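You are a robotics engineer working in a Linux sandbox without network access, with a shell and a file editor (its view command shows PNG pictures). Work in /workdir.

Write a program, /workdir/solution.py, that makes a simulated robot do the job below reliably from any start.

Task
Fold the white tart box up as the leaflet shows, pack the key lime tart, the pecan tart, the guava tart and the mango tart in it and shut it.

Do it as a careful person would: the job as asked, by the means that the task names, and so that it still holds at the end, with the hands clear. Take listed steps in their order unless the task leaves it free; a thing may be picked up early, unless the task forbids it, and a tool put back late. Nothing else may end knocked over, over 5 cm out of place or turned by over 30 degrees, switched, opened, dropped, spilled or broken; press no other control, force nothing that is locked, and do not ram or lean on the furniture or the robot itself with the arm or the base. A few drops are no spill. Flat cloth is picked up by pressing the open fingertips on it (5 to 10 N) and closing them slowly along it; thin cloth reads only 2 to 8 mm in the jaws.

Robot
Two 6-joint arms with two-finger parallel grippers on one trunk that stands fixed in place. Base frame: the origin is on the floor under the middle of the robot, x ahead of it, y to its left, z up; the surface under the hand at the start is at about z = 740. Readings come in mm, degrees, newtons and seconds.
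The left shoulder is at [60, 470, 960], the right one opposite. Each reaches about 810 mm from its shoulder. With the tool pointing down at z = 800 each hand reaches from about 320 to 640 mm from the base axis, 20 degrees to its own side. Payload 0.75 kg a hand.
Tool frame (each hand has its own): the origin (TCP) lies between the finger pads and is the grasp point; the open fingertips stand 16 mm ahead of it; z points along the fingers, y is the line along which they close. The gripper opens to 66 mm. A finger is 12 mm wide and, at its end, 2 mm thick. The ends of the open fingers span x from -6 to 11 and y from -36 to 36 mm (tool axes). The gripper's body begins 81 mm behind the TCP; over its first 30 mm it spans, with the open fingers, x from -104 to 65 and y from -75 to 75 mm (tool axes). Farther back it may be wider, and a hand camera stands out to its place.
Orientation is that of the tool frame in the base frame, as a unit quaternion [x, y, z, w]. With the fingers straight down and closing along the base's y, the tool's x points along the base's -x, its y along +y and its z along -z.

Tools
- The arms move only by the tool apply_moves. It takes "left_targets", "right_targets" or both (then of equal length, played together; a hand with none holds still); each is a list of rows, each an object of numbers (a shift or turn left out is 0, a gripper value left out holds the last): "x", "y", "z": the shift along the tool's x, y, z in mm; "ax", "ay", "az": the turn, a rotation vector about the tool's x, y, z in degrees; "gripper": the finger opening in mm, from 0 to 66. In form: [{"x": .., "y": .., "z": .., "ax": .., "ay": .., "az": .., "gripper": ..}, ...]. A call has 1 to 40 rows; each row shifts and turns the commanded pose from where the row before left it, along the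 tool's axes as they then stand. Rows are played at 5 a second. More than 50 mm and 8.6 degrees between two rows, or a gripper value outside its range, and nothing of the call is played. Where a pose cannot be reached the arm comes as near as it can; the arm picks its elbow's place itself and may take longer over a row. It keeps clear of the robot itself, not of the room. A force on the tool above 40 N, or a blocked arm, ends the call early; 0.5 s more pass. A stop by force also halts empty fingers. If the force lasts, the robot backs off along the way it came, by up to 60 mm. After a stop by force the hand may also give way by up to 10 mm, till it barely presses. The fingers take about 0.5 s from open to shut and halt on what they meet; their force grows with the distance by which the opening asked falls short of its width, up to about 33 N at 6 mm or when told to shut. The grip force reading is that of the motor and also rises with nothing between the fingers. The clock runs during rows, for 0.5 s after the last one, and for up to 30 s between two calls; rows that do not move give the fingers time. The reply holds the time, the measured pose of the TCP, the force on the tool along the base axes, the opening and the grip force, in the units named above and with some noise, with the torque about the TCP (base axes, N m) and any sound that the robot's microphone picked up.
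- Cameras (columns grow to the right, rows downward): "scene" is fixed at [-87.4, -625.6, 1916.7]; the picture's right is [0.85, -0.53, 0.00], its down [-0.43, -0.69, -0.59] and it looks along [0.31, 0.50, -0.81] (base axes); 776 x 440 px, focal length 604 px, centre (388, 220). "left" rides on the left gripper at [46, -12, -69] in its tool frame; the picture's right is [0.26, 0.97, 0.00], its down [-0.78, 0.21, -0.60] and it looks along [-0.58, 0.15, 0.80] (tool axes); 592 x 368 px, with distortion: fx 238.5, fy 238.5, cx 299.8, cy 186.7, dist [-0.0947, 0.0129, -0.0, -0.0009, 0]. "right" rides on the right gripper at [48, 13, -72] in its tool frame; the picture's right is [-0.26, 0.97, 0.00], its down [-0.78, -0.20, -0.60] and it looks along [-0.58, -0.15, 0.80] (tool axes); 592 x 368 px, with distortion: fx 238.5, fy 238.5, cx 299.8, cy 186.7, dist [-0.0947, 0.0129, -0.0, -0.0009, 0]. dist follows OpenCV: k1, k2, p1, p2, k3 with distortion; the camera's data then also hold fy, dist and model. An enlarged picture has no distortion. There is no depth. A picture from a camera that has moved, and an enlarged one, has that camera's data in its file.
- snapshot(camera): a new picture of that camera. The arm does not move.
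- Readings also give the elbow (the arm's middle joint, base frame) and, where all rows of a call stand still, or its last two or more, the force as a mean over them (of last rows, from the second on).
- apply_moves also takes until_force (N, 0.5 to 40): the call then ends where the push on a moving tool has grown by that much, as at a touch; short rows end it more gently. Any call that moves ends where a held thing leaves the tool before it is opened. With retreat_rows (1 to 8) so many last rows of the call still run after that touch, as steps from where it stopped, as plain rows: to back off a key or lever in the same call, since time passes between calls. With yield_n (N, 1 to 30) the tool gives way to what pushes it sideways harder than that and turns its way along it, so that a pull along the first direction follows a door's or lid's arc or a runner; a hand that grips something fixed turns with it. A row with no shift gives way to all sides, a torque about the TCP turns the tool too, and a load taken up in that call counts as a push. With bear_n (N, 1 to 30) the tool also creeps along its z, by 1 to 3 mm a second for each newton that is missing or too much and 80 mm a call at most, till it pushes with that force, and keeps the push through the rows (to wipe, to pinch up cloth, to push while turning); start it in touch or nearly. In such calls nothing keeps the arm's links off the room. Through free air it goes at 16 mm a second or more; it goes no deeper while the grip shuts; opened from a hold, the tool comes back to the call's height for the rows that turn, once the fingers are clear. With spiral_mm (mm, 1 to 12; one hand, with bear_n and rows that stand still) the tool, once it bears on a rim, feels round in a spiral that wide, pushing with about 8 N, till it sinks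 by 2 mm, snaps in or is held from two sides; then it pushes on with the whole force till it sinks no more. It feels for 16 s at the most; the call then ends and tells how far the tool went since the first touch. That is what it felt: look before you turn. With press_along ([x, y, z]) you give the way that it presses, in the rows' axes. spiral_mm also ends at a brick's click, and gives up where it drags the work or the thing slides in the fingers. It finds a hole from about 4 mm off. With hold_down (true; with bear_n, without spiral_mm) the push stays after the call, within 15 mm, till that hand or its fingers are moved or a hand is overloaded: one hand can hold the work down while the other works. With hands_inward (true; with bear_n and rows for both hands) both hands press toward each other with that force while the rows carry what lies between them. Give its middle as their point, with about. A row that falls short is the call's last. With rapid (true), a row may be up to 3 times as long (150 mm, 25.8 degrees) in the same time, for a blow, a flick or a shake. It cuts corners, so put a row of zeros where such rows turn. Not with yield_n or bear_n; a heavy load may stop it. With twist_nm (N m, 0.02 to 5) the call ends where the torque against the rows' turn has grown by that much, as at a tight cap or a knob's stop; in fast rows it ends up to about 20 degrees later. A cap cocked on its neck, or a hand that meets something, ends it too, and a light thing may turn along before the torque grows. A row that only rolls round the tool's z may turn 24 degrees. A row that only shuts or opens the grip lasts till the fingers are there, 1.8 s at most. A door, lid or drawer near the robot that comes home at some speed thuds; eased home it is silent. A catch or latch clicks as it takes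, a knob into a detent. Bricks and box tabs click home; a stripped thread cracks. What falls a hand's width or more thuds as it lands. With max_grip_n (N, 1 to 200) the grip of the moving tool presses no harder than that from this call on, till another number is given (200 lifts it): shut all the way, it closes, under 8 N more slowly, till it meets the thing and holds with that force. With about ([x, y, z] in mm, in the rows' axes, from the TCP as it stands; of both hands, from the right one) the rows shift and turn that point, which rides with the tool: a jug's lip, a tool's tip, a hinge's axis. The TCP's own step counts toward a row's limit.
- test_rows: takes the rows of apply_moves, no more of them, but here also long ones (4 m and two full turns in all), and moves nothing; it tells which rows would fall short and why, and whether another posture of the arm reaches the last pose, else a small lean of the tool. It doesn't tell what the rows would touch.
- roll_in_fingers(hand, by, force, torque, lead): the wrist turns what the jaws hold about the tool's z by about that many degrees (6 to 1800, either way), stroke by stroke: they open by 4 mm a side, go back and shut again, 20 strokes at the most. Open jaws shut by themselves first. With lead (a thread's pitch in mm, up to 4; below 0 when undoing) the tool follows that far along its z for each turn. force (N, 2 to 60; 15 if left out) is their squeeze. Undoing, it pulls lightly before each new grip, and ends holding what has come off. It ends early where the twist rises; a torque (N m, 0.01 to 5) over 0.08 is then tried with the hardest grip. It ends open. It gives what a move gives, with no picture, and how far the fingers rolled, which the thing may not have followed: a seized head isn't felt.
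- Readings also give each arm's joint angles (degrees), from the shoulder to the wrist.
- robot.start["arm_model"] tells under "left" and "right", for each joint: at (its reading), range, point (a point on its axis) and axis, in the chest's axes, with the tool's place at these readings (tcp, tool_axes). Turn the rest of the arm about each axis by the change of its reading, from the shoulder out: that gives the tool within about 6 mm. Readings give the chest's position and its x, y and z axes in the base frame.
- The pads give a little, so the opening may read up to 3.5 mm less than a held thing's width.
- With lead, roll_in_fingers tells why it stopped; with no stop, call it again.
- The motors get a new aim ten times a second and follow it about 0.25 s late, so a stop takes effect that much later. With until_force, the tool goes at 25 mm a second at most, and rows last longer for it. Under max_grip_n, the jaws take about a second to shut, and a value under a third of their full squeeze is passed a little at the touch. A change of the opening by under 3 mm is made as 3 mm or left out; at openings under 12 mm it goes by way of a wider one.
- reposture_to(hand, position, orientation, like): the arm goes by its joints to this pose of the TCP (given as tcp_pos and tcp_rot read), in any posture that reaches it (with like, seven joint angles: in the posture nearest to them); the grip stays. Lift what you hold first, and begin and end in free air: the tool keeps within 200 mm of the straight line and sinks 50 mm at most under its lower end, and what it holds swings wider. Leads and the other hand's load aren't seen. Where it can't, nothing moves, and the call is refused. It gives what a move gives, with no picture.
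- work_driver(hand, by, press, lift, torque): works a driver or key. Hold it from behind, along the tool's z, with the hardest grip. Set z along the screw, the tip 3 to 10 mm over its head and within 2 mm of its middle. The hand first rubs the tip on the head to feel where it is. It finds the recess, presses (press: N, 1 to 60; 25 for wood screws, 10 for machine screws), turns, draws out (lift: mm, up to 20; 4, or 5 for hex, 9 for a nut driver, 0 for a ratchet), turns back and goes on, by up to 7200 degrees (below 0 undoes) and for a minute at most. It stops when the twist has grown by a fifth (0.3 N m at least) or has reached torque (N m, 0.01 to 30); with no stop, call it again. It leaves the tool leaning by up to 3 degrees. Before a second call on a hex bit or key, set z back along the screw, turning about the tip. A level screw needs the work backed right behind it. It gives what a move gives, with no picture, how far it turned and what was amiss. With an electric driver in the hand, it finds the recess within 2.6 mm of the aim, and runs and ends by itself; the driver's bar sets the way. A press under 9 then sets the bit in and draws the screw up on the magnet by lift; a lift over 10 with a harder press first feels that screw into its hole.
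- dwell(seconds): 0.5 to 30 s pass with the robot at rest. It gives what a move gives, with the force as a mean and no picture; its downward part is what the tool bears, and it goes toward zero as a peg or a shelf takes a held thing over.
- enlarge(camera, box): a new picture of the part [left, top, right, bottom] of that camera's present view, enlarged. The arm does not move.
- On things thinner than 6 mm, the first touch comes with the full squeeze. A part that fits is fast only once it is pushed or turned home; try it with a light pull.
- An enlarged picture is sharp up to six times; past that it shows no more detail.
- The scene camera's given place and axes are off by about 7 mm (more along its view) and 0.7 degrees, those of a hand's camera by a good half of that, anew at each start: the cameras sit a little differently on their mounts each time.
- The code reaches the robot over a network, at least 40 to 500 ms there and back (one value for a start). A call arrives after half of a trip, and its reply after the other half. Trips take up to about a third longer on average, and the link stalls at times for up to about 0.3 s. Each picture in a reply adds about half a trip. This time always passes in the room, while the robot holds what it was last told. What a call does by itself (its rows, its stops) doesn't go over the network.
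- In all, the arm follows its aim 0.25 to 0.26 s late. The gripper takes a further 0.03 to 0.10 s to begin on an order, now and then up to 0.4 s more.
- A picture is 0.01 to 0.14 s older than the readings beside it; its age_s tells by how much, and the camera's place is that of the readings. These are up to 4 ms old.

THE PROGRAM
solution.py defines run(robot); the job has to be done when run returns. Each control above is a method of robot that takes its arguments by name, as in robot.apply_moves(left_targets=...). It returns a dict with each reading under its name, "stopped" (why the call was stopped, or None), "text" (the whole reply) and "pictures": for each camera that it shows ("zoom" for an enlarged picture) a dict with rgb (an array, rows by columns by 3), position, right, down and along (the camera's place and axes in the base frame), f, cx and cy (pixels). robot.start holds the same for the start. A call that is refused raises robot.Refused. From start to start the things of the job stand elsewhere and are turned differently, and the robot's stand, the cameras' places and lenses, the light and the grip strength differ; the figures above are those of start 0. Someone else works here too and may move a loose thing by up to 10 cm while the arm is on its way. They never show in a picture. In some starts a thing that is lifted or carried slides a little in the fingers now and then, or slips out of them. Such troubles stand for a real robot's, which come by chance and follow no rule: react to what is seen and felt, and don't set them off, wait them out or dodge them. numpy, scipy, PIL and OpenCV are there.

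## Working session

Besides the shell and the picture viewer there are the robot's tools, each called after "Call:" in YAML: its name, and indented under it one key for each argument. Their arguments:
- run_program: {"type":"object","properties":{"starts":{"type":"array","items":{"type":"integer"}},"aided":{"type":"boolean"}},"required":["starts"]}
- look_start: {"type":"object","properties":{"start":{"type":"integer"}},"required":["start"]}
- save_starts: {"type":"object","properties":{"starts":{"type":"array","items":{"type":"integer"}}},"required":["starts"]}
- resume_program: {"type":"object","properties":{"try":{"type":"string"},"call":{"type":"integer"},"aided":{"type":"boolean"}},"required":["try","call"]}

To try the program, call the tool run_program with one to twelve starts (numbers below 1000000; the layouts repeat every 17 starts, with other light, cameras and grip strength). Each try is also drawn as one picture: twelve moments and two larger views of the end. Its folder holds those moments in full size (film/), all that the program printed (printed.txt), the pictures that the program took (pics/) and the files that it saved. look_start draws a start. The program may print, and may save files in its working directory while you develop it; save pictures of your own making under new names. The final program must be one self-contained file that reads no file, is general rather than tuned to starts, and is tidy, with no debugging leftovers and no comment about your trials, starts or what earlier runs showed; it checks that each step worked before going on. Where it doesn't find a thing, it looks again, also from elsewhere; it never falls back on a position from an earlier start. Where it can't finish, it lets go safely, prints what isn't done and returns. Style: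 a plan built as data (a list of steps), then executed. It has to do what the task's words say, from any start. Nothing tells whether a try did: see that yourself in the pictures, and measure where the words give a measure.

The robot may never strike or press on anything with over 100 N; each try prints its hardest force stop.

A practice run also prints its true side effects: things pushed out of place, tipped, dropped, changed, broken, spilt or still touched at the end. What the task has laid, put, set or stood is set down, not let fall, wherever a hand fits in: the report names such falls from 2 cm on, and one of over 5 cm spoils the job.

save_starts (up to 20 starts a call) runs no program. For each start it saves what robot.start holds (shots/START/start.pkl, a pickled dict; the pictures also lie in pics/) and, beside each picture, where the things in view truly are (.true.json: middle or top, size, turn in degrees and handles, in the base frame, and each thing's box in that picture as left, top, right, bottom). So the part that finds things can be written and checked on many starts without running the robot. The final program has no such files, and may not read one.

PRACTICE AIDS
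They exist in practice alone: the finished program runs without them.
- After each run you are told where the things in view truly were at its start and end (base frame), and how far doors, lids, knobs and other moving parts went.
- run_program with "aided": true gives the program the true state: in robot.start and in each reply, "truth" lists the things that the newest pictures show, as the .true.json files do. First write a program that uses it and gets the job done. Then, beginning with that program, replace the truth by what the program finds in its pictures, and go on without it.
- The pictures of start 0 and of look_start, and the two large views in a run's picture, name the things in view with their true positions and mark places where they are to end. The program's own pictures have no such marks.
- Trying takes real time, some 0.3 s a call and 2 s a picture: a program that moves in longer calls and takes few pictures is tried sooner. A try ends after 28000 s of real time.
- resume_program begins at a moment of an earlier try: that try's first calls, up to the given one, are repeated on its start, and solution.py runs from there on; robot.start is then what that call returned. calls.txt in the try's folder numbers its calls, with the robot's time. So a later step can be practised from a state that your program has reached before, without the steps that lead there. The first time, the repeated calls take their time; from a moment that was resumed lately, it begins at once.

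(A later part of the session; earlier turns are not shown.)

```bash
cd /workdir; cat src/c_scripts.py; cat dev/env.py; cat /tmp/t2.py
```

```text
# ---------------------------------------------------------------- scripts, in the box's axes (z from the table)

Travel = namedtuple('Travel', 'side aim')  # through free air, round everything
Look = namedtuple('Look', 'side')  # is the box still where it was?
Move = namedtuple('Move', 'aims options')
Grip = namedtuple('Grip', 'side width rows squeeze', defaults=(4, None))
Wait = namedtuple('Wait', 'seconds')

MIDDLE = (3, 0, 0)  # of the shut fingertips, in the tool's axes


def move(side, aims, **options):
    return Move({side: aims}, options)


def both(left, right, **options):
    return Move({'left': left, 'right': right}, options)


def touch(point, R, where=MIDDLE, grip=None, push=(0, 0, 0)):
    """The aim that puts a place on the fingertips at a point."""
    return Aim(np.array(point, float) - R @ where, R, grip, np.array(push, float))


def carried(aim, R, origin):
    return Aim(R @ aim.tip + origin, R @ aim.R, aim.grip, R @ aim.push)


def aims_of(script):
    """Each (side, aim) of a script, with the opening that the fingers then have."""
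    widths, out = dict.fromkeys(SIDES, 66), []
    for part in script:
        if isinstance(part, Grip):
            widths[part.side] = part.width
        for side, aims in ({part.side: [part.aim]} if isinstance(part, Travel) else getattr(part, 'aims', {})).items():
            for aim in aims:
                widths[side] = widths[side] if aim.grip is None else aim.grip
                out.append((side, aim._replace(grip=widths[side])))
    return out


def hold(side, point, R, force, width=0, above=65, where=None):
    """Fingertips that keep the card from sliding: the script that sets them down and the one that lifts them."""
    if where is None:
        where = min([(-3, 0, 0), (9, 0, 0)], key=lambda corner: (R @ corner)[2]) if width else MIDDLE

    def at(height, push=0):
        return touch(point + height * Z, R, where, width, -push * Z)
    down = [Travel(side, at(above)), Look(side), move(side, [at(11)], free=True), move(side, [at(0), at(0, force)], step=5)]
    return down, [move(side, [at(0), at(above)], free=True)]


def one_finger(out, sideways, finger, along):
    """Aims for one open fingertip at a flat edge: so far out, so high, and rolled, yawed and leaning like a scoop."""
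    corners = np.array([(-3, 33 * finger, 0), (9, 33 * finger, 0.)])

    def aim(far, high, roll, yaw, scoop, push=(0, 0)):
        R = rot(np.cross(sideways, out), yaw) @ rot(np.cross(Z, out), scoop) @ rot(np.cross(Z, sideways), roll) @ frame(-Z, finger * out)
        c = corners @ R.T
        tip = out * (far - (c @ out).min()) + sideways * (along - (c @ sideways).mean()) + Z * (high - c[:, 2].min())
        return Aim(tip, R, 66, out * push[0] + Z * push[1])
    return aim


def get_under(side, finger, edge):
    """Presses a fingertip against a flat edge and rocks it, so that the edge climbs on to it."""
    return [Travel(side, finger(edge + 10, 70, -2, 10, 5)), Look(side),
            move(side, [finger(edge + 10, 10, -2, 10, 5)], free=True),
            move(side, [finger(edge + 8, 0, -2, 10, 5), finger(edge + 8, 0, -2, 10, 5, (0, -3))]
                 + [finger(edge, 0, -2, 10, 5, (-force, -3)) for force in (0, 4, 8, 11)], step=3),
            move(side, [finger(edge, 0, 25, 10, 5, (-11, -3))]
                 + [finger(edge - 0.5, 0, 25, yaw, scoop, (-11, -3)) for yaw, scoop in ((2, 8), (-3, 12), (-6, 16))], spin=3)]


def raise_side(box, s):
    """The right hand holds the base; the left gets under a side and bends it well past upright, for it springs back."""
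    ahead = 1 if abs(wrap(box['yaw'])) < 90 else -1
    far = s * ahead > 0
    finger = one_finger(s * X, s * Y, s * ahead, 45 if far else -45)
    down, up = hold('right', np.array([-20 * s, -30 * ahead, CARD]), leaning(0, 35 * ahead, -ahead * X), 20, 66, 75)

    def arc(angle, force=4):
        along, across, steep = np.array(cs(angle)), np.array(cs(angle - 90)), np.array(cs(74))
        overlap = np.interp(angle, (10, 40, 74), (6, 7, 13))
        x, z = (91.4, 1.5) + 1.5 * across + 52.8 * along - overlap * (steep if angle < 74 else along)
        roll = 25 if far else np.interp(angle, (40, 110), (25, -15))
        return finger(x, max(z, 0), roll, -6, 16, -force * (across if angle > 74 else np.array(cs(-16))))
    return down + get_under('left', finger, 144.2) + [
        move('left', [arc(10, 8), arc(15, 7), arc(20, 6), arc(30, 5)], step=3),
        move('left', [arc(angle) for angle in range(40, 141, 10)] + [arc(150, 6), arc(160, 12)], step=6), Wait(5),
        move('left', [arc(angle, 1) for angle in (140, 130, 120, 110)]
             + [finger(x, z, 25 if far else -5, -6, 16) for x, z in ((100, 42), (112, 50), (115, 80))], step=8)] + up


def fold_ear(box, s, end):
    """The left hand pinches an ear and twists it well past square."""
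    c, n = cs(np.clip(box['side', s], 80, 90))
    up, inward, hinge = np.array([s * c, 0, n]), np.array([-s * n, 0, c]), np.array([s * 91.4, 76.4 if end > 0 else -80, 1.5])
    lean = 12 if (s, end) == (1, -1) else 0
    first = box['ear', s, end] + 10

    def aim(angle, height=33, grip=None):
        along = end * Y * cs(angle)[0] + inward * cs(angle)[1]
        R = frame(along * cs(lean)[1] - up * cs(lean)[0], np.cross(s * along, up))
        return Aim(hinge + up * height + along * (43 - 3 * s), R, grip)
    down, lift = hold('right', np.array([60 if (s, end) == (-1, -1) else -35, -175, CARD]), leaning(0, 35, Y), 10, above=40)
    return down + [Travel('left', aim(first, 85, 56)), Look('left'), move('left', [aim(first)], free=True),
                   Grip('left', 0, squeeze=15), move('left', [aim(a) for a in np.linspace(first, 153, 28)], spin=7), Wait(4),
                   move('left', [aim(a) for a in np.linspace(153, 90, 11)], spin=7), Grip('left', 20, 3),
                   move('left', [aim(90, 85)], free=True)] + lift


def upright(y, z, lean, width, finger=0, push=(0, 0)):
    """An aim in the box's middle plane, closing along it; finger 1 is the one nearer the lid."""
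    return touch((0, y, z), leaning(0, lean, Y), (3, finger * width / 2, 0), width, (0, *push))


def pin_base():
    return hold('left', np.array([0, 25, CARD + 1]), leaning(0, -28, Y), 22, above=80)


def raise_front(box):
    """The right hand gets under the end of the front and stands it up."""
    finger, (down, up) = one_finger(-Y, X, -1, 0), pin_base()

    def arc(angle):
        c, n = cs(angle)
        return finger(83.2 + 80 * c + 2 * n, 80 * n, 0, 0, 42)
    return down + get_under('right', finger, 192.7) + [
        move('right', [finger(191, 0, 25, -6, 28, (-4, -2)), finger(188, 0, 20, -6, 40, (-2, -1))], spin=3),
        move('right', [finger(178, 1, 10, 0, 42), finger(168, 8, 0, 0, 42)], step=4),
        move('right', [arc(angle) for angle in range(15, 96, 10)], step=8), Wait(2),
        move('right', [arc(angle) for angle in (85, 70, 55, 45)] + [finger(200, 60, 0, 0, 42), finger(200, 80, 0, 0, 42)], step=12)] + up


LATCH_PULL = 70


def roll_front(box):
    """One finger rolls the inner wall over the other, which backs the front wall; then both squeeze them together."""
    down, up = pin_base()

    def arc(angle):
        c, n = cs(angle)
        return upright(-83.2 - 88 * c - 2 * n, 88 * n, 42, 66, 1)

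    def over(angle):
        c, n = cs(angle)
        y, z = -83.2 + 6.9 * min(angle / 110, 1) + 36 * n - 2 * c, 54.5 + 36 * c + 2 * n
        lean = np.interp(angle, (0, 45, 90, 120, 150), (42, 35, 30, 20, 12))
        width = min(66, (y - np.interp(angle, (45, 90), (-105, -86))) / cs(lean)[0])
        return upright(y, z, lean, width, 1, (4 * max(c, 0.5), -3 * n))
    tuck = [upright(y - pull * LATCH_PULL, z, lean, width, 1, (0, -3)) for y, z, lean, width, pull in
            ((-53, 21, 10, 33, 0), (-56, 16, 6, 30, 1 / 3), (-57, 13, 0, 30, 2 / 3), (-57, 12, -10, 35, 1))]
    squeeze = Aim(tuck[-1].tip - 8 * Y, tuck[-1].R, 0, -7 * Z)
    return down + [Travel('right', upright(-178, 78, 42, 66, 1)), Look('right'), move('right', [upright(-165, 62, 42, 66, 1)], free=True),
                   move('right', [arc(angle) for angle in (50, 60, 70, 80)] + [over(0)], step=8),
                   move('right', [over(angle) for angle in (15, 30, 45, 60, 75, 90, 100, 110, 120, 130, 140)], step=5, spin=3),
                   move('left', [up[0].aims['left'][0], touch((0, 30, 25), leaning(0, -28, Y)), touch((0, 70, 115), leaning(0, -28, Y))]),
                   move('right', tuck + [tuck[-1]._replace(push=-7 * Z)], step=8, spin=3, squeeze=200),
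                   move('right', [squeeze] * 8), move('right', [Aim(squeeze.tip, squeeze.R, 40)] * 4),
                   move('right', [Aim(squeeze.tip + 75 * Z, squeeze.R)], free=True)]


def click_tabs(box):
    """A light pinch slides down the double wall and takes the tabs into their slots."""
    return [Travel('right', upright(-79.5, 85, 0, 36)), Look('right'), move('right', [upright(-79.5, 34, 0, 36)], free=True),
            Grip('right', 0, 6, 10),
            move('right', [upright(-79.5, z, 0, 0, 0, (0, -force)) for z, force in ((34, 8), (34, 8), (24, 12), (14, 12))], step=3),
            move('right', [upright(-79.5, 14, 0, 0)] * 2 + [upright(-79.5, 14, 0, 30)] * 3 + [upright(-79.5, 85, 0, 30)], free=True)]


def press_rim(y, forces):
    """Both fingertips press on the top of the front wall."""
    def at(z, force=0):
        return touch((0, y, z), leaning(0, 0, -X), grip=66, push=-force * Z)
    return [Travel('right', at(105)), Look('right'), move('right', [at(80)], free=True), move('right', [at(57)], step=4),
            move('right', [at(57, force) for force in forces for _ in range(2)]), Wait(2),
            move('right', [at(57), at(90)], step=8, free=True)]


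def raise_back(box):
    """The right hand tips the box by its front wall; the left gets under the lid and pushes it up past upright."""
    pivot, pinch = np.array([0, -84.7, 0]), upright(-80, 32, 0, 0)

    def tipped(tilt, force):
        Q = rot(X, tilt)
        return Aim(pivot + Q @ (pinch.tip - pivot), Q @ pinch.R, None, -force * Z)

    def arc(angle, radius, lean, tilt=0):
        c, n = cs(angle)
        point = np.array([0, 79.8 + radius * c + 4 * n, 1.5 + radius * n - 4 * c])
        return touch(pivot + rot(X, tilt) @ (point - pivot), leaning(0, -lean, Y), grip=0)
    shares, ready = np.linspace(0, 1, 16)[1:], arc(-9, 290, 80, 30)
    return [Travel('left', ready), Travel('right', upright(-80, 85, 0, 40)), Look('right'),
            move('right', [upright(-80, 32, 0, 40)], free=True), Grip('right', 0, 5, 200),
            move('right', [tipped(0, 8), tipped(0, 3)] + [tipped(tilt, 3) for tilt in (10, 20, 30)], spin=3),
            move('left', [arc(-9, 265, 80, 30), arc(-7, 182, 80, 30)], free=True),
            both([arc(40 * k - 5, 182 + 6 * k, 80 - 5 * k, 30 * (1 - k)) for k in shares],
                 [tipped(30 * (1 - k), 3 + 7 * k) for k in shares], step=40, spin=8),
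            move('left', [arc(*v) for v in ((50, 189, 70), (65, 190, 65), (80, 191, 60), (90, 192, 55), (103, 192, 50))], step=10), Wait(4),
            move('left', [arc(*v) for v in ((80, 191, 60), (65, 195, 65), (50, 200, 70), (40, 210, 70), (36, 280, 70))], step=15),
            move('right', [pinch]), Grip('right', 40), move('right', [upright(-80, 85, 0, 40)], free=True)]


def chain(angles, lengths, out=0):
    """Along back wall, lid and flap at these crease angles: the point that lies out from the last, and that one's slope."""
    point, slope = np.array([79.8, 1.5]), 0
    for angle, length in zip(angles, lengths):
        slope += angle
        point = point + length * np.array(cs(slope))
    return np.r_[0, point + out * np.array(cs(slope - 90))], slope


def lid_axes(box, ahead=0):
    """The middle of the lid's hinge, the way along the lid and the way its inside faces."""
    hinge, slope = chain((box['back'] + ahead, box['lid']), (53.1, 0))
    return hinge, np.r_[0, cs(slope)], np.r_[0, cs(slope + 90)]


def hold_floor(y):
    return hold('right', np.array([0, y, CARD]), leaning(0, 20, -X), 20, 66, 80)


def twist_wing(box, s):
    """The left hand pinches a wing from the lid's end and twists it in."""
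    (hinge, along, inside), (down, up), first = lid_axes(box), hold_floor(25), box['wing', s]

    def aim(angle, far=114, grip=None):
        out = s * X * cs(angle)[0] + inside * cs(angle)[1]
        return touch(hinge + 86.8 * s * X + far * along + 30 * out, frame(-along, np.cross(out, along)), grip=grip)
    return down + [Travel('left', aim(first, 185, 60)), Look('left'), move('left', [aim(first)], free=True), Grip('left', 0, 4, 200),
                   move('left', [aim(a) for a in np.linspace(first, 100, 18)], spin=7), Wait(2),
                   move('left', [aim(a) for a in np.linspace(100, 65, 8)], spin=7), Grip('left', 24, 3),
                   move('left', [aim(65, 215)], free=True)] + up


def crease_wing(box, s, last=13):
    """With one finger outside the lid and one outside the wing, squeezes the wing almost flat on the lid."""
    (hinge, along, inside), (down, up) = lid_axes(box, 8), hold_floor(25)

    def aim(width, angle, inset=27, far=113, back=0, push=0):
        c, n = cs(angle)
        across, inward = s * X * c + inside * n, inside * c - s * X * n
        R = frame(inward * cs(20)[1] - along * cs(20)[0], np.cross(s * inward, along))
        point = hinge + (86.8 - inset) * s * X - 1.5 * inside + far * along + across * width / 2 - back * inward
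        return touch(point, R, (9 if s > 0 else -3, 0, 0), width, -push * s * X)
    return down + [Travel('left', aim(66, 27, far=215, back=70)), Look('left'), move('left', [aim(66, 27, back=70)], free=True),
                   move('left', [aim(66, 27), aim(48, 27), aim(48, 27)], step=10, squeeze=200),
                   move('left', [aim(44, 38, push=2), aim(36, 50, push=4), aim(29, 62, push=4), aim(26, 78, 31, push=4)], spin=4, step=4),
                   Grip('left', last, 25), Grip('left', 60),
                   move('left', [aim(66, 60, 20), aim(66, 60, 20, 215)], spin=7, free=True)] + up


def bend_flap(box):
    """The left hand pinches the flap and bends it only just past square: what springs back later holds the lid shut."""
    back, first, (down, up) = box['back'], box['flap'], hold_floor(0)

    def aim(wall, angle, far=27, grip=None):
        point, slope = chain((wall, box['lid'], angle), (53.1, 153.1, far))
        return touch(point, frame(np.r_[0, cs(slope + 180)], np.r_[0, cs(slope - 90)]), grip=grip)
    bend = [aim(back + (30 - back) * k, first + (98 - first) * k) for k in np.linspace(0, 1, 16)]
    ease = [aim(30 + (back - 30) * k, 98 - 43 * k) for k in np.linspace(0, 1, 8)]
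    return down + [Travel('left', aim(back, first, 90, 66)), Look('left'), move('left', bend[:1], free=True), Grip('left', 0, 4, 200),
                   move('left', bend, spin=7), Wait(2), move('left', ease, spin=7), Grip('left', 50),
                   move('left', [aim(back, 55, 90)], free=True)] + up


def shut_lid(box):
    """The left hand swings the lid over and then backs the box; the right bends the flap in and guides it down."""
    down = hold('right', np.array([0, -79, 56]), leaning(0, 50, Y), 15, above=40, where=(3, -2, 0))[0]
    back, lid, rim = box['back'], box['lid'], down[-1].aims['right'][0]

    def behind(wall, angle, far, lean):
        return touch(chain((wall, angle), (53.1, far), 4)[0], leaning(0, -lean, Y), grip=0)

    def backstop(y, z, force=0):
        return touch((0, y, z), leaning(0, -45, Y), grip=0, push=-force * Y)

    def on_flap(ajar, angle, width, lean, out=2, force=0):
        point = chain((89, 91 - ajar, angle), (53.1, 153.1, 26), out)[0]
        return touch(point, leaning(0, lean, Y), (3, -width / 2, 0), width, force * Y)

    def on_lid(ajar, width, lean, out=2):
        return touch(chain((89, 91 - ajar), (53.1, 128), out)[0], leaning(0, lean, Y), (3, width / 2, 0), width)
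    swing = [behind(*v) for v in ((back, lid + 3, 85, 75), (max(back, 60), max(lid, 12), 87, 70), (max(back, 75), max(lid, 14), 88, 65),
                                  (90, max(lid, 18), 90, 55), (90, max(lid, 30), 92, 50), (90, max(lid, 42), 94, 45),
                                  (90, max(lid, 54), 95, 42), (90, 65, 96, 40))]
    guide = ((23, 80, 41, 27), (23, 92, 38, 29), (23, 103, 35, 31), (21, 110, 35, 32), (17, 110, 35, 34), (13, 107, 35, 35))
    return down + [
        Travel('left', behind(back - 12, lid, 240, 75)), move('left', [behind(back - 12, lid, 85, 75)], free=True),
        move('left', swing, step=10), Wait(3),
        move('right', [rim, Aim(np.array([0, -82, 62]), rim.R), Aim(np.array([0, -140, 75]), rim.R),
                       Aim(np.array([0, -140, 135]), leaning(0, 35, Y), 50), on_flap(25, 57, 50, 25, 22)], free=True),
        move('right', [on_flap(25, 57, 50, 25), on_flap(23, 66, 45, 25)], step=4),
        move('left', [Aim(swing[-1].tip + 25 * Z, swing[-1].R), backstop(115, 100), backstop(100, 42)], free=True),
        move('left', [backstop(85, 42)], step=5),
        both([backstop(85, 42, 3)], [on_flap(*v, force=4) for v in guide], step=4),
        both([backstop(85, 42)], [on_lid(12, 45, 22), on_lid(11, 60, 8), on_lid(10, 66, 0)], step=5),
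        move('right', [on_lid(0, 66, 0)], step=4), Wait(4),
        both([backstop(130, 70)], [on_lid(0, 66, 0, 70)], step=8, free=True)]


def grasp_side(box, s, closing):
    """The left hand's pinch on a standing side, near the card's centre of weight: (above it, on it)."""
    angle = np.clip(box['side', s] + 2, 80, 90)
    up = np.array([s * cs(angle)[0], 0, cs(angle)[1]])
    R = frame(-up, closing * X)
    return [Aim(np.array([s * 91.4, 30, 1.5]) + up * height, R, grip) for height, grip in ((90, 50), (32, None))]
import glob,pickle,json,sys,time,os
exec(''.join(open(f).read() for f in sorted(glob.glob('/workdir/src/*.py'))))
np.set_printoptions(precision=1,suppress=True,linewidth=190)
class Fixed:
    side='scene'
    def __init__(s,pic): s.pose=np.array(pic['position'],float),camera_axes(pic)
    def camera(s,q): return s.pose
def fmt(st): return ' '.join(f"{k if isinstance(k,str) else k[0]+''.join('+' if v>0 else '-' for v in k[1:])}={v:.1f}" for k,v in st.items() if isinstance(v,(int,float,np.floating)))
def truths(s):
    T={}
    for c in ('scene','left','right'):
        for t in json.load(open(f'/workdir/shots/{s}/pics/000_{c}.true.json'))['things']: T[t['name'].replace('white tart box ','')]=t
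    return T
def draw(view,items,k=1):
    im=np.ascontiguousarray(view.rgb[:,:,::-1].astype(np.uint8)); im[view.open==0]=im[view.open==0]//2+np.array([60,0,0],np.uint8)
    im=cv2.resize(im,None,fx=k,fy=k)
    for thing,st in items:
        ch=thing.choose(view,st); uv,n=view.edges(*thing.place(st,ch)); ok=view.shows(uv)
        if not ok.any(): continue
        f,m=view.match(thing.feature,uv[ok],n[ok],2)
        for p,g in zip(uv[ok],f&(np.linalg.norm(m-uv[ok],axis=1)<1.5)): cv2.circle(im,tuple(np.rint((p+.5)*k-.5).astype(int).tolist()),1,(0,255,0) if g else (255,0,255),-1)
    return im
def sheet(ims,cols,fn='/tmp/a.png',scale=1):
    ims=[cv2.resize(i,None,fx=scale,fy=scale,interpolation=cv2.INTER_AREA) for i in ims]; ims+=[ims[0]*0]*(-len(ims)%cols)
    cv2.imwrite(fn,np.vstack([np.hstack(ims[i:i+cols]) for i in range(0,len(ims),cols)]))
exec(open('/workdir/dev/env.py').read())
L=pickle.load(open('/workdir/dev/layouts.pkl','rb'))
st=pickle.load(open('/workdir/shots/13/start.pkl','rb')); arms={s:Arm(s,st) for s in SIDES}
def margins(script,state,leaf,tin=None):
    R,o=placed(state); m=dict(reach=99,plate=99,leaf=99,lim=99,tin=99); q={s:None for s in SIDES}
    for side,aim in aims_of(script):
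        a=carried(aim,R,o); sh=SHOULDER*[1,-1 if side=='left' else 1,1]
        m['reach']=min(m['reach'],605-np.linalg.norm(a.tip-(WRIST+TIP)*a.R[:,2]-sh))
        P=hand_solid(side,a.tip,a.R,a.grip).points()
        try:
            qq=inverse(side,a.tip-TIP*a.R[:,2],a.R,np.array([0,0,90,0,60,0.]) ); m['lim']=min(m['lim'],(qq-LIMITS[:,0]).min(),(LIMITS[:,1]-qq).min())
            P=np.r_[P,arms[side].solids(qq)[1].points()]
        except Unreachable: pass
        m['plate']=min(m['plate'],PLATE.distance(P))
        if leaf: m['leaf']=min(m['leaf'],min(s.distance(P) for s in leaflet_solids(leaf)))
        if tin: m['tin']=min(m['tin'],tin_solids(tin)[0].distance(P))
    if leaf: m['card']=gap(BOX.solids(state),leaflet_solids(leaf))
    return fmt(m)
flat=dict.fromkeys(BOX.names[1:],0.)
sides={**flat,('side',1):89,('side',-1):89,**{('ear',s,e):-35 for s in(1,-1) for e in (1,-1)}}
ears={**sides,**{('ear',s,e):89 for s in(1,-1) for e in (1,-1)}}
fr={**ears,'front':90,'rim':90,'inner':90}; bk={**fr,'back':41,'lid':8}; w1={**bk,('wing',1):54,('wing',-1):54}; w2={**bk,('wing',1):93,('wing',-1):93}; fl={**w2,'flap':54}
A=dict(x=342,y=127,yaw=0);B=dict(x=402,y=100,yaw=0);F=dict(x=352,y=135,yaw=0);G=dict(x=345,y=50,yaw=0); leaf=L[11]['leaflet']; tin=dict(x=380,y=-185,yaw=0)
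if __name__=='__main__':
  for n,f,s in [('far',lambda b:raise_side(b,1),{**flat,**A}),('near',lambda b:raise_side(b,-1),{**flat,('side',1):89,**B})]+[(f'ear{s}{e}',lambda b,s=s,e=e:fold_ear(b,s,e),{**sides,**F}) for s in (1,-1) for e in (1,-1)]+[('front',raise_front,{**ears,**F}),('roll',roll_front,{**ears,**F}),('click',click_tabs,{**fr,**G}),('rim',lambda b:press_rim(-78,(8,)),{**fr,**G}),('back',raise_back,{**fr,**G})]+[(f'tw{s}',lambda b,s=s:twist_wing(b,s),{**bk,**G}) for s in (1,-1)]+[(f'cr{s}',lambda b,s=s:crease_wing(b,s),{**w1,**G}) for s in (1,-1)]+[('flap',bend_flap,{**w2,**G}),('shut',shut_lid,{**fl,**G})]:
    print(n,margins(f(s),s,leaf,tin))
```

```bash
cd /workdir; cat dev/devrig.py; sed -n 1,140p dev/steps.py
```

```text
import pickle, os, time
np.set_printoptions(precision=1, suppress=True, linewidth=170)
class Rig:
    mute=(); hush=False
    def __init__(s,robot,resume=None):
        s.robot=robot; s.T={}; s.n=0; s.states={}
        s.arm={h:Arm(h,robot.start) for h in SIDES} if resume is None else None
        if resume:
            import glob
            st=pickle.load(open(glob.glob(f'/workdir/runs/{resume[0]}_*/states.pkl')[0],'rb'))
            s.states={k:v for k,v in st.items() if k<=resume[1]}
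            s.n=resume[1]; a,s.T=pickle.loads(st[s.n]); s.arm={}
            for h in SIDES: s.arm[h]=Arm.__new__(Arm); s.arm[h].__dict__.update(a[h])
        s.take(robot.start,0)
    def take(s,r,n=1):
        s.n+=n; s.last=r
        for t in r.get('truth',[]) or []:
            t=dict(t,n=s.n); s.T[t['name'].replace('white tart box ','')]=t
        if 'left_tcp_pos' in r:
            for a in s.arm.values(): a.read(r)
        if n and r.get('stopped'):
            for a in s.arm.values(): a.q=a.q_read.copy(); a.aim=(a.p_read,a.R_read); a.push=np.zeros(3); a.extra=np.zeros(6)
        s.keep(); return r
    def keep(s):
        s.states[s.n]=pickle.dumps(({h:a.__dict__ for h,a in s.arm.items()},s.T)); pickle.dump(s.states,open('states.pkl','wb'))
    def call(s,name,**kw): return s.take(getattr(s.robot,name)(**kw))
    def dense(s,h,way,step,spin):
        a=s.arm[h]; p,R=a.tip(a.q); out=[]; f0=getattr(a,'push',np.zeros(3))
        for w in way:
            q=p if w[0] is None else np.array(w[0],float); Q=R if len(w)<2 or w[1] is None else w[1]; g=w[2] if len(w)>2 else None; f=np.array(w[3],float) if len(w)>3 and w[3] is not None else np.zeros(3)
            v=rotvec(R.T@Q); n=max(1,int(np.ceil(max(np.linalg.norm(q-p)/step,np.linalg.norm(v)/spin,np.linalg.norm(f-f0)/4)-1e-6)))
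            out+=[(p+(q-p)*k/n,R@turn(v*k/n),g,f0+(f-f0)*k/n) for k in range(1,n+1)]; p,R,f0=q,Q,f
        a.push=f0
        return out
    def go(s,left=None,right=None,step=25,spin=5,free=False,quiet=False,**kw):
        before={h:getattr(s.arm[h],'push',np.zeros(3)) for h in SIDES}
        for k in range(6):
            for h in SIDES: s.arm[h].push=before[h]
            P={h:s.dense(h,v,step*.7**k,spin*.7**k) for h,v in (('left',left),('right',right)) if v}
            n=max(map(len,P.values()))
            P={h:s.arm[h].rows(v+[v[-1]]*(n-len(v))) for h,v in P.items()}
            if all(np.linalg.norm([r[c] for c in 'xyz'])<49 and np.linalg.norm([r[c] for c in ('ax','ay','az')])<8.4 for v in P.values() for r,_ in v): break
        worst=99; low=99
        for i in range(n):
            Q=[(P[h][i][1][0] if h in P else s.arm[h].q) for h in SIDES]; T=[s.arm[h].tip(q) for h,q in zip(SIDES,Q)]; T=[(p-TIP*R[:,2],R) for p,R in T]
            W=[P[h][i][0].get('gripper',s.arm[h].width) if h in P else s.arm[h].width for h in SIDES]
            if i%2==0 or i==n-1: worst=min(worst,hands_apart(T,W))
            for h,(p,R),w in zip(SIDES,T,W): low=min(low,(box_points(hand_boxes(h,w)[:5],2)@R.T+p)[:,2].min()-740)
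        if worst<12 or low<5: print(f'WARN before #{s.n+1}: hands {worst:.0f} apart, body {low:.0f} over table')
        for i in range(0,n,40):
            r=s.call('apply_moves',**{h+'_targets':[a for a,b in v[i:i+40]] for h,v in P.items()},**kw)
            for h,v in P.items(): a=s.arm[h]; a.q,a.way,a.aim=v[i:i+40][-1][1]
            if r['stopped'] or 'out of reach' in r['text']:
                print('STOP',r['stopped'],[l for l in r['text'].split('\n') if 'reach' in l])
                for h in SIDES: a=s.arm[h]; a.q=a.q_read.copy(); a.aim=(a.p_read,a.R_read); a.push=np.zeros(3); a.extra=np.zeros(6)
                break
            extra=[l for l in r['text'].split('\n') if not l.startswith(('left_','right_','time','chest','left joints','right joints','stops so'))]
            if any(extra): print('TEXT',extra)
        if not quiet and not s.hush: s.show(P)
        if free:
            for h in P: s.arm[h].learn(0.6)
        s.keep(); return r
    def settle(s,h,tries=3,tol=0.8,limit=14,quiet=False):
        a=s.arm[h]; a.extra=getattr(a,'extra',np.zeros(6))
        for k in range(tries):
            if np.linalg.norm(a.tip(a.q)[0]-a.tip(a.q_read)[0])<tol: break
            a.extra=a.extra+0.9*(a.q-a.q_read); m=np.linalg.norm(a.tip(a.q+a.extra)[0]-a.tip(a.q)[0])
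            a.extra*=min(1,limit/m)
            s.go(**{h:[(None,None,None,getattr(a,'push',None))]*2},quiet=True)
        if not quiet: s.show([h])
    def relax(s,h): s.arm[h].extra=np.zeros(6)
    def show(s,hs=SIDES):
        o=f"#{s.n} t={s.last.get('time')}"
        for h in hs:
            a=s.arm[h]; p,R=a.tip(a.q_read); c,C=a.tip(a.q)
            o+=f" {h[0].upper()} {s.tobox(p)} e={p-c} F={a.force} w={a.width}"
        print(o,'|',s.angles())
    def angles(s):
        b=s.T.get('white tart box'); o=f"box {b['centre'][0]:.0f},{b['centre'][1]:.0f},{b['centre'][2]-741:.0f} {b['yaw']:.0f} t{b['tilt']} " if b else ''
        if 'lid' in s.T and s.T['lid']['n']==s.n and s.T['lid']['centre'][2]>745: q=s.tobox(np.array(s.T['lid']['pivot'])); o+=f"al={np.degrees(np.arctan2(q[2]-1.5,q[1]-79.8)):.0f} "
        return o+' '.join(f"{''.join(w[0] for w in k.split()) if k!='lid' else k}={t['now']:.1f}" for k,t in s.T.items() if 'now' in t and t['n']==s.n and abs(t["now"])>0.25 and not any(w in k for w in s.mute))
    def boxpose(s):
        if 'inside' not in s.T: return np.zeros(3),np.eye(3)
        t=s.T['inside']; o,R=np.array(t['top'])-[0,0,3],rot(Z,t['yaw']); o[2]=740
        N={k:v for k,v in {'front wall':(0,-83.2),'right side':(91.4,-1.7),'left side':(-91.4,-1.7),'back wall':(0,79.8)}.items() if k in s.T and s.T[k]['n']==t['n']}
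        if len(N)<3: return o,R
        A=np.array(list(N.values())); P=np.array([s.T[k]['pivot'][:2] for k in N]); a,b=A-A.mean(0),P-P.mean(0)
        R=rot(Z,np.degrees(np.arctan2((a[:,0]*b[:,1]-a[:,1]*b[:,0]).sum(),(a*b).sum())))
        return np.r_[P.mean(0)-R[:2,:2]@A.mean(0),740],R
    def tobox(s,p):
        o,R=s.boxpose(); return R.T@(p-o)
    def B(s,*p):
        o,R=s.boxpose(); return o+R@np.array(p,float)
    def tool(s,lean,y):
        """lean: (x,y) of the direction in which the fingers point, in degrees from straight down; y: closing direction; box axes"""
        o,R=s.boxpose(); a=np.hypot(*lean)
        z=np.r_[np.array(lean)/max(a,1e-9)*np.sin(np.radians(a)),-np.cos(np.radians(a))]
        return R@frame(z,np.array(y,float))
    def zoom(s,p,half=110,camera='scene'):
        c=s.cam; d=np.array(p)-c['position']; z=d@c['along']; u=c['cx']+c['f']*(d@c['right'])/z; v=c['cy']+c['f']*(d@c['down'])/z; w=half*c['f']/z
        return s.call('enlarge',camera='scene',box=[int(max(0,u-w)),int(max(0,v-w*.57)),int(min(776,u+w)),int(min(440,v+w*.57))])
def rig(robot,start,resume=None):
    d=Rig(robot,resume)
    if start==13:
        for h,c in (('left',[-0.66,-0.48,0.37,1.95,0.76,-3.68,3.65,1.09,-2.47]),('right',[-0.42,-0.05,-0.11,0.96,1.66,0.9,5.06,1.68,-2.59])): d.arm[h].offsets,d.arm[h].shift=np.array(c[:6]),np.array(c[6:])
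    d.cam=pickle.load(open(f'/workdir/shots/{start}/start.pkl','rb'))['pictures']['scene']; return d

def at(p,R,off,g=None,f=None): return (np.array(p,float)-R@np.array(off,float),R,g,f)

def cs(a): return np.cos(np.radians(a)),np.sin(np.radians(a))
class Bx:
    def __init__(s,d): s.o,s.R=d.boxpose()
    def P(s,*p): return s.o+s.R@np.array(p,float)
    def V(s,*v): return s.R@np.array(v,float)
    def T(s,lean,y):
        a=np.hypot(*lean); return s.R@frame(np.r_[np.array(lean)/max(a,1e-9)*cs(a)[1],-cs(a)[0]],np.array(y,float))
def up(d,h,dz):
    p,R=d.arm[h].tip(d.arm[h].q); return (p+[0,0,dz],R)
def hold(d,h,x,y,R=None,force=20,above=90,w=66):
    b=Bx(d); R=R if R is not None else (b.T((0,35),(-1,0,0)) if h=='right' else b.T((0,-30),(1,0,0)))
    c=min([(-3,0,0),(9,0,0)],key=lambda c:(R@c)[2])
    d.go(**{h:[at(b.P(x,y,above),R,c,w),at(b.P(x,y,14),R,c)]},free=True,quiet=True)
    d.go(**{h:[at(b.P(x,y,3),R,c)]+[at(b.P(x,y,3),R,c,None,(0,0,-f)) for f in (force/2,force)]},step=5)
def side(d,s,y0=45,top=160,force=12):
    b=Bx(d); P=walk(d,'left',b,s*X,s*Y,s,144.2,s*y0)
    def arc(a,f=4):
        c,n=cs(a); u=np.array([c,n]); N=np.array([n,-c]); ov=np.interp(a,(10,40,74),(6,7,13))
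        p=[91.4,1.5]+1.5*N+(52.8*u-ov*np.array(cs(74)) if a<74 else (52.8-ov)*u)
        return P(p[0],max(p[1],0),25 if s>0 else np.interp(a,(40,110),(25,-15)),-6,16,-f*(N if a>74 else np.array(cs(-16))))
    d.go(left=[arc(a,f) for a,f in ((10,8),(15,7),(20,6),(30,5))],step=3); d.show(['left'])
    d.go(left=[arc(a) for a in range(40,91,10)],step=6)
    d.go(left=[arc(a) for a in (100,110,120,130,140)]+[arc(150,6),arc(top,force)],step=6)
    d.call('dwell',seconds=5); d.show(['left'])
    d.go(left=[arc(a,1) for a in (140,130,120,110)]+[P(x,z,25 if s>0 else -5,-6,16) for x,z in ((100,42),(112,50),(115,75))],step=8)
def ang(d,name): return d.T[name]['now']
def carry(d,h,s,to,yaw,y0=50):
    b=Bx(d); a=np.clip(ang(d,'right side' if s>0 else 'left side')+2,80,90); c,n=cs(a)
    R=b.T((-s*(90-a),0),(1,0,0)); P=lambda r:b.P(s*(91.4+r*c),y0,1.5+r*n)
    d.go(**{h:[(P(90),R,50),(P(32),R)]},free=True,quiet=True)
    d.go(**{h:[(None,None,0)]*4},quiet=True)
    Q=rot(Z,yaw)@b.R.T; p=np.r_[to,740]+Q@(P(32)-b.o)
    d.go(**{h:[(p,Q@R)]},step=12,spin=3)
    if type(d.robot).__name__=='Mock': d.boxpose=lambda:(np.r_[to,740.],rot(Z,yaw))
    d.go(**{h:[(None,None,40)]*3+[(p-60*(Q@R)[:,2],None)]})
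def ear(d,h,s,e,top=153,r=43,z=33,flip=1,lean=0,t0=-22):
    """e=+1 back ear, -1 front ear"""
    b=Bx(d); c,n=cs(89)
    u=np.array([s*c,0,n]); H=np.array([s*91.4,76.4 if e>0 else -80,1.5]); inward=np.array([-s*n,0,c])
    def pose(t,height=z,g=None):
        ct,st=cs(t); rad=e*Y*ct+inward*st
        R=frame(-u*cs(lean)[0]+rad*cs(lean)[1],np.cross(-u,flip*rad))
        return (b.P(*(H+u*height+rad*r))-3*flip*b.R@rad,b.R@R,g)
    swing(d,h,*pose(t0,75)[:2]); d.go(**{h:[pose(t0,72,56),pose(t0)]},free=True,spin=7)
    d.go(**{h:[pose(t0,z,0)]*4},quiet=True,max_grip_n=15)
    d.go(**{h:[pose(t) for t in np.linspace(t0,top,28)[1:]]},spin=7)
    d.call('dwell',seconds=4); d.show([h])
    d.go(**{h:[pose(t) for t in np.linspace(top,90,11)[1:]]},spin=7)
    d.go(**{h:[pose(90,z,20)]*3+[pose(90,75)]})

def swing(d,h,tip,R,q6=None):
    """to a pose by joint interpolation, so that the wrist's roll goes the way that stays in range"""
    a=d.arm[h]; q=a.joints(np.array(tip,float),R,np.r_[a.q[:5],0])
    n=int(max(np.abs(q-a.q).max()/6,np.linalg.norm(a.tip(q)[0]-a.tip(a.q)[0])/25))+1
    d.go(**{h:[a.tip(a.q+(q-a.q)*k/n) for k in range(1,n+1)]},step=45,spin=8,quiet=True)
def walk(d,h,b,n,t,sg,e,along):
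    """get a fingertip under the flat edge at distance e along n"""
    n,t=np.array(n,float),np.array(t,float); C=np.array([(-3,33*sg,0),(9,33*sg,0.)])
    def P(x,z,roll,yaw,scoop,F=None,g=None):
        R=rot(np.cross(t,n),yaw)@rot(np.cross(Z,n),scoop)@rot(np.cross(Z,t),roll)@frame(-Z,sg*n); c=C@R.T
        return (b.P(*(n*(x-(c@n).min())+t*(along-(c@t).mean())+Z*(z-c[:,2].min()))),b.R@R,g,None if F is None else b.V(*(n*F[0]+Z*F[1])))
    go=lambda w,**kw: d.go(**{h:w},**kw)
    swing(d,h,*P(e+10,75,-2,10,5)[:2])
    go([P(e+10,60,-2,10,5,None,66),P(e+10,10,-2,10,5)],free=True,quiet=True)
    go([P(e+8,0,-2,10,5),P(e+8,0,-2,10,5,(0,-3)),P(e,0,-2,10,5,(0,-3))]+[P(e,0,-2,10,5,(-f,-3)) for f in (4,8,11)],step=3)
    go([P(e,0,25,10,5,(-11,-3))],spin=3)
    go([P(e-.5,0,25,y,k,(-11,-3)) for y,k in ((2,8),(-3,12),(-6,16))],spin=3)
    return P
def F_(b,y,z,lean,w,finger=0,F=None):
    return at(b.P(0,y,z),b.T((0,lean),(0,1,0)),(3,finger*w/2,0),w,F if F is None else b.V(0,*F))
def pin(d,y,lean,force):
    b=Bx(d); R=b.T((0,-lean),(0,1,0)); P=lambda z,F=None:(b.P(3,y,z+1),R,0,F)
    p=d.arm['left'].tip(d.arm['left'].q)[0]
    if p[2]<760: d.go(left=[(p+[0,0,5],None),(p+[0,0,45],None)],quiet=True)
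    else: swing(d,'left',*P(80)[:2])
    d.go(left=[P(45),P(12)],free=True,quiet=True)
    d.go(left=[P(3),P(3,(0,0,-force))],step=5)
def pt(fw,T,r,out=0):
    c,n=cs(fw); C,N=cs(fw+T); return -83.2-53*c-r*C-out*N, 1.5+53*n+r*N-out*C
def precrease(d):
    pin(d,25,28,16)
    b=Bx(d); P=walk(d,'right',b,-Y,X,-1,192.7,0)
    d.go(right=[P(191,0,25,-6,28,(-4,-2)),P(188,0,20,-6,40,(-2,-1))],spin=3)
    d.go(right=[P(183,2,10,0,42),P(179,4,0,0,42)],step=4)
    pin(d,-112,38,18); b=Bx(d)
    d.go(right=[F_(b,*pt(0,T,44,2),42,w,-1) for T,w in ((25,66),(40,60),(55,50))],step=6)
    d.go(right=[F_(b,*pt(0,T,44,2),42,w,-1) for T,w in ((70,35),(88,22))],step=6)
    d.call('dwell',seconds=2); d.show()
    d.go(right=[F_(b,*pt(0,T,44,2),42,w,-1) for T,w in ((70,30),(50,30),(35,30))]+[F_(b,-205,25,42,30,-1),F_(b,-205,25,42,0)],step=8)
def precrease2(d):
    pin(d,25,28,22); b=Bx(d)
    d.go(right=[F_(b,*pt(0,T,42,4),42,0) for T in (35,50,65,80,95,110)],step=6)
    d.go(right=[F_(b,*pt(0,T,42,4),l,0) for T,l in ((125,35),(140,28),(150,22),(160,18))],step=6)
    d.call('dwell',seconds=4); d.show()
    d.go(right=[F_(b,*pt(0,T,42,4),l,0) for T,l in ((140,25),(120,30),(100,30),(80,30))]+[F_(b,-160,45,30,0)],step=8)
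def pinchlift(d):
    b=Bx(d)
    d.go(right=[F_(b,-160,75,15,0),F_(b,-138,75,3,50),F_(b,-138,36,3,50)],free=True)
    d.go(right=[F_(b,-138,36,3,0)]*4,max_grip_n=200)
    arc=lambda f,w=0:F_(b,-138+53*(1-cs(f)[0]),36+53*cs(f)[1],3,w)
    d.go(right=[arc(f) for f in (10,20,30,40,50)],step=6)
    d.call('dwell',seconds=2)
    d.go(right=[arc(40),arc(30),arc(30,30),arc(30,66),arc(30,66)],step=6)
def roll(d):
    b=Bx(d); d.mute=('back',)
    def over(p,r=33,F=None):
        c,n=cs(p); y=-81+r*n-2*c; z=54.5+r*c+2*n; lean=np.interp(p,(65,90,120,150,180),(36,28,18,10,6))
        return F_(b,y,z,lean,min(66,(y+86)/cs(lean)[0]),1,F or (5+max(0,-c)*2,-4*n))
    def arc(a,r=38,lean=42): c,n=cs(a); return F_(b,-83.2-r*c-1.5*n,1.5+r*n-1.5*c,lean,66,-1,(4*n,4*c))
    d.go(right=[F_(b,-155,14,42,66,-1),F_(b,-150,7,42,66,-1)],free=True)
    d.go(right=[arc(a) for a in (15,30,45,60)],step=6)
    d.go(right=[arc(a) for a in (70,80,88)],step=6); d.settle('right')
    for ps in ((65,75),(85,95),(105,115),(125,135)): d.go(right=[over(p) for p in ps],step=5,spin=3)
    d.call('snapshot',camera='right')
    d.go(left=[up(d,'left',15),(b.P(0,60,110),None)],quiet=True)
    for ps in ((145,155),(165,172),(178,)): d.go(right=[over(p,F=(0,0)) for p in ps],step=5,spin=3)
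    d.go(right=[(None,None,0)]*5,max_grip_n=200); d.relax('right')
    d.go(right=[(None,None,60)]*4)
    d.go(right=[up(d,'right',70)])
def front_lift(d):
    b=Bx(d); P=walk(d,'right',b,-Y,X,-1,192.7,0)
    d.go(right=[P(191,0,25,-6,28,(-4,-2)),P(188,0,20,-6,40,(-2,-1))],spin=3)
    d.go(right=[P(178,1,10,0,42),P(168,8,0,0,42)],step=4)
    def arc(a,r=80): c,n=cs(a); return P(83.2+r*c+2*n,r*n,0,0,42)
    d.go(right=[arc(a) for a in range(15,96,10)],step=8)
    d.call('dwell',seconds=2); d.show(['right'])
    d.go(right=[arc(a) for a in (85,70,55,45)]+[P(200,60,0,0,42)],step=12)
def roll2(d):
    b=Bx(d); d.mute=('back',)
    def over(p,r=36,F=None):
        c,n=cs(p); y=-83.2+6.9*min(p/110,1)+r*n-2*c; z=54.5+r*c+2*n; lean=np.interp(p,(0,45,90,120,150,180),(42,35,30,20,12,6))
        Ly=np.interp(p,(45,90),(-105,-86)); return F_(b,y,z,lean,min(66,(y-Ly)/cs(lean)[0]),1,F or (4*max(c,0.5),-3*n))
    def arc(a,r=88): c,n=cs(a); return F_(b,-83.2-r*c-2*n,r*n,42,66,1)
    d.go(right=[F_(b,-175,75,42,66,1),F_(b,-165,62,42,66,1)],free=True,quiet=True)
    d.go(right=[arc(a) for a in (50,60,70,80)]+[over(0)],step=8)
    for ps in ((15,30,45),(60,75,90),(100,110,120),(130,140)): d.go(right=[over(p) for p in ps],step=5,spin=3)
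    d.call('snapshot',camera='right')
    d.go(left=[up(d,'left',15),(b.P(0,60,110),None)])
    for ps in ((150,160),(170,178)): d.go(right=[over(p,F=(0,-3)) for p in ps],step=5,spin=3)
```

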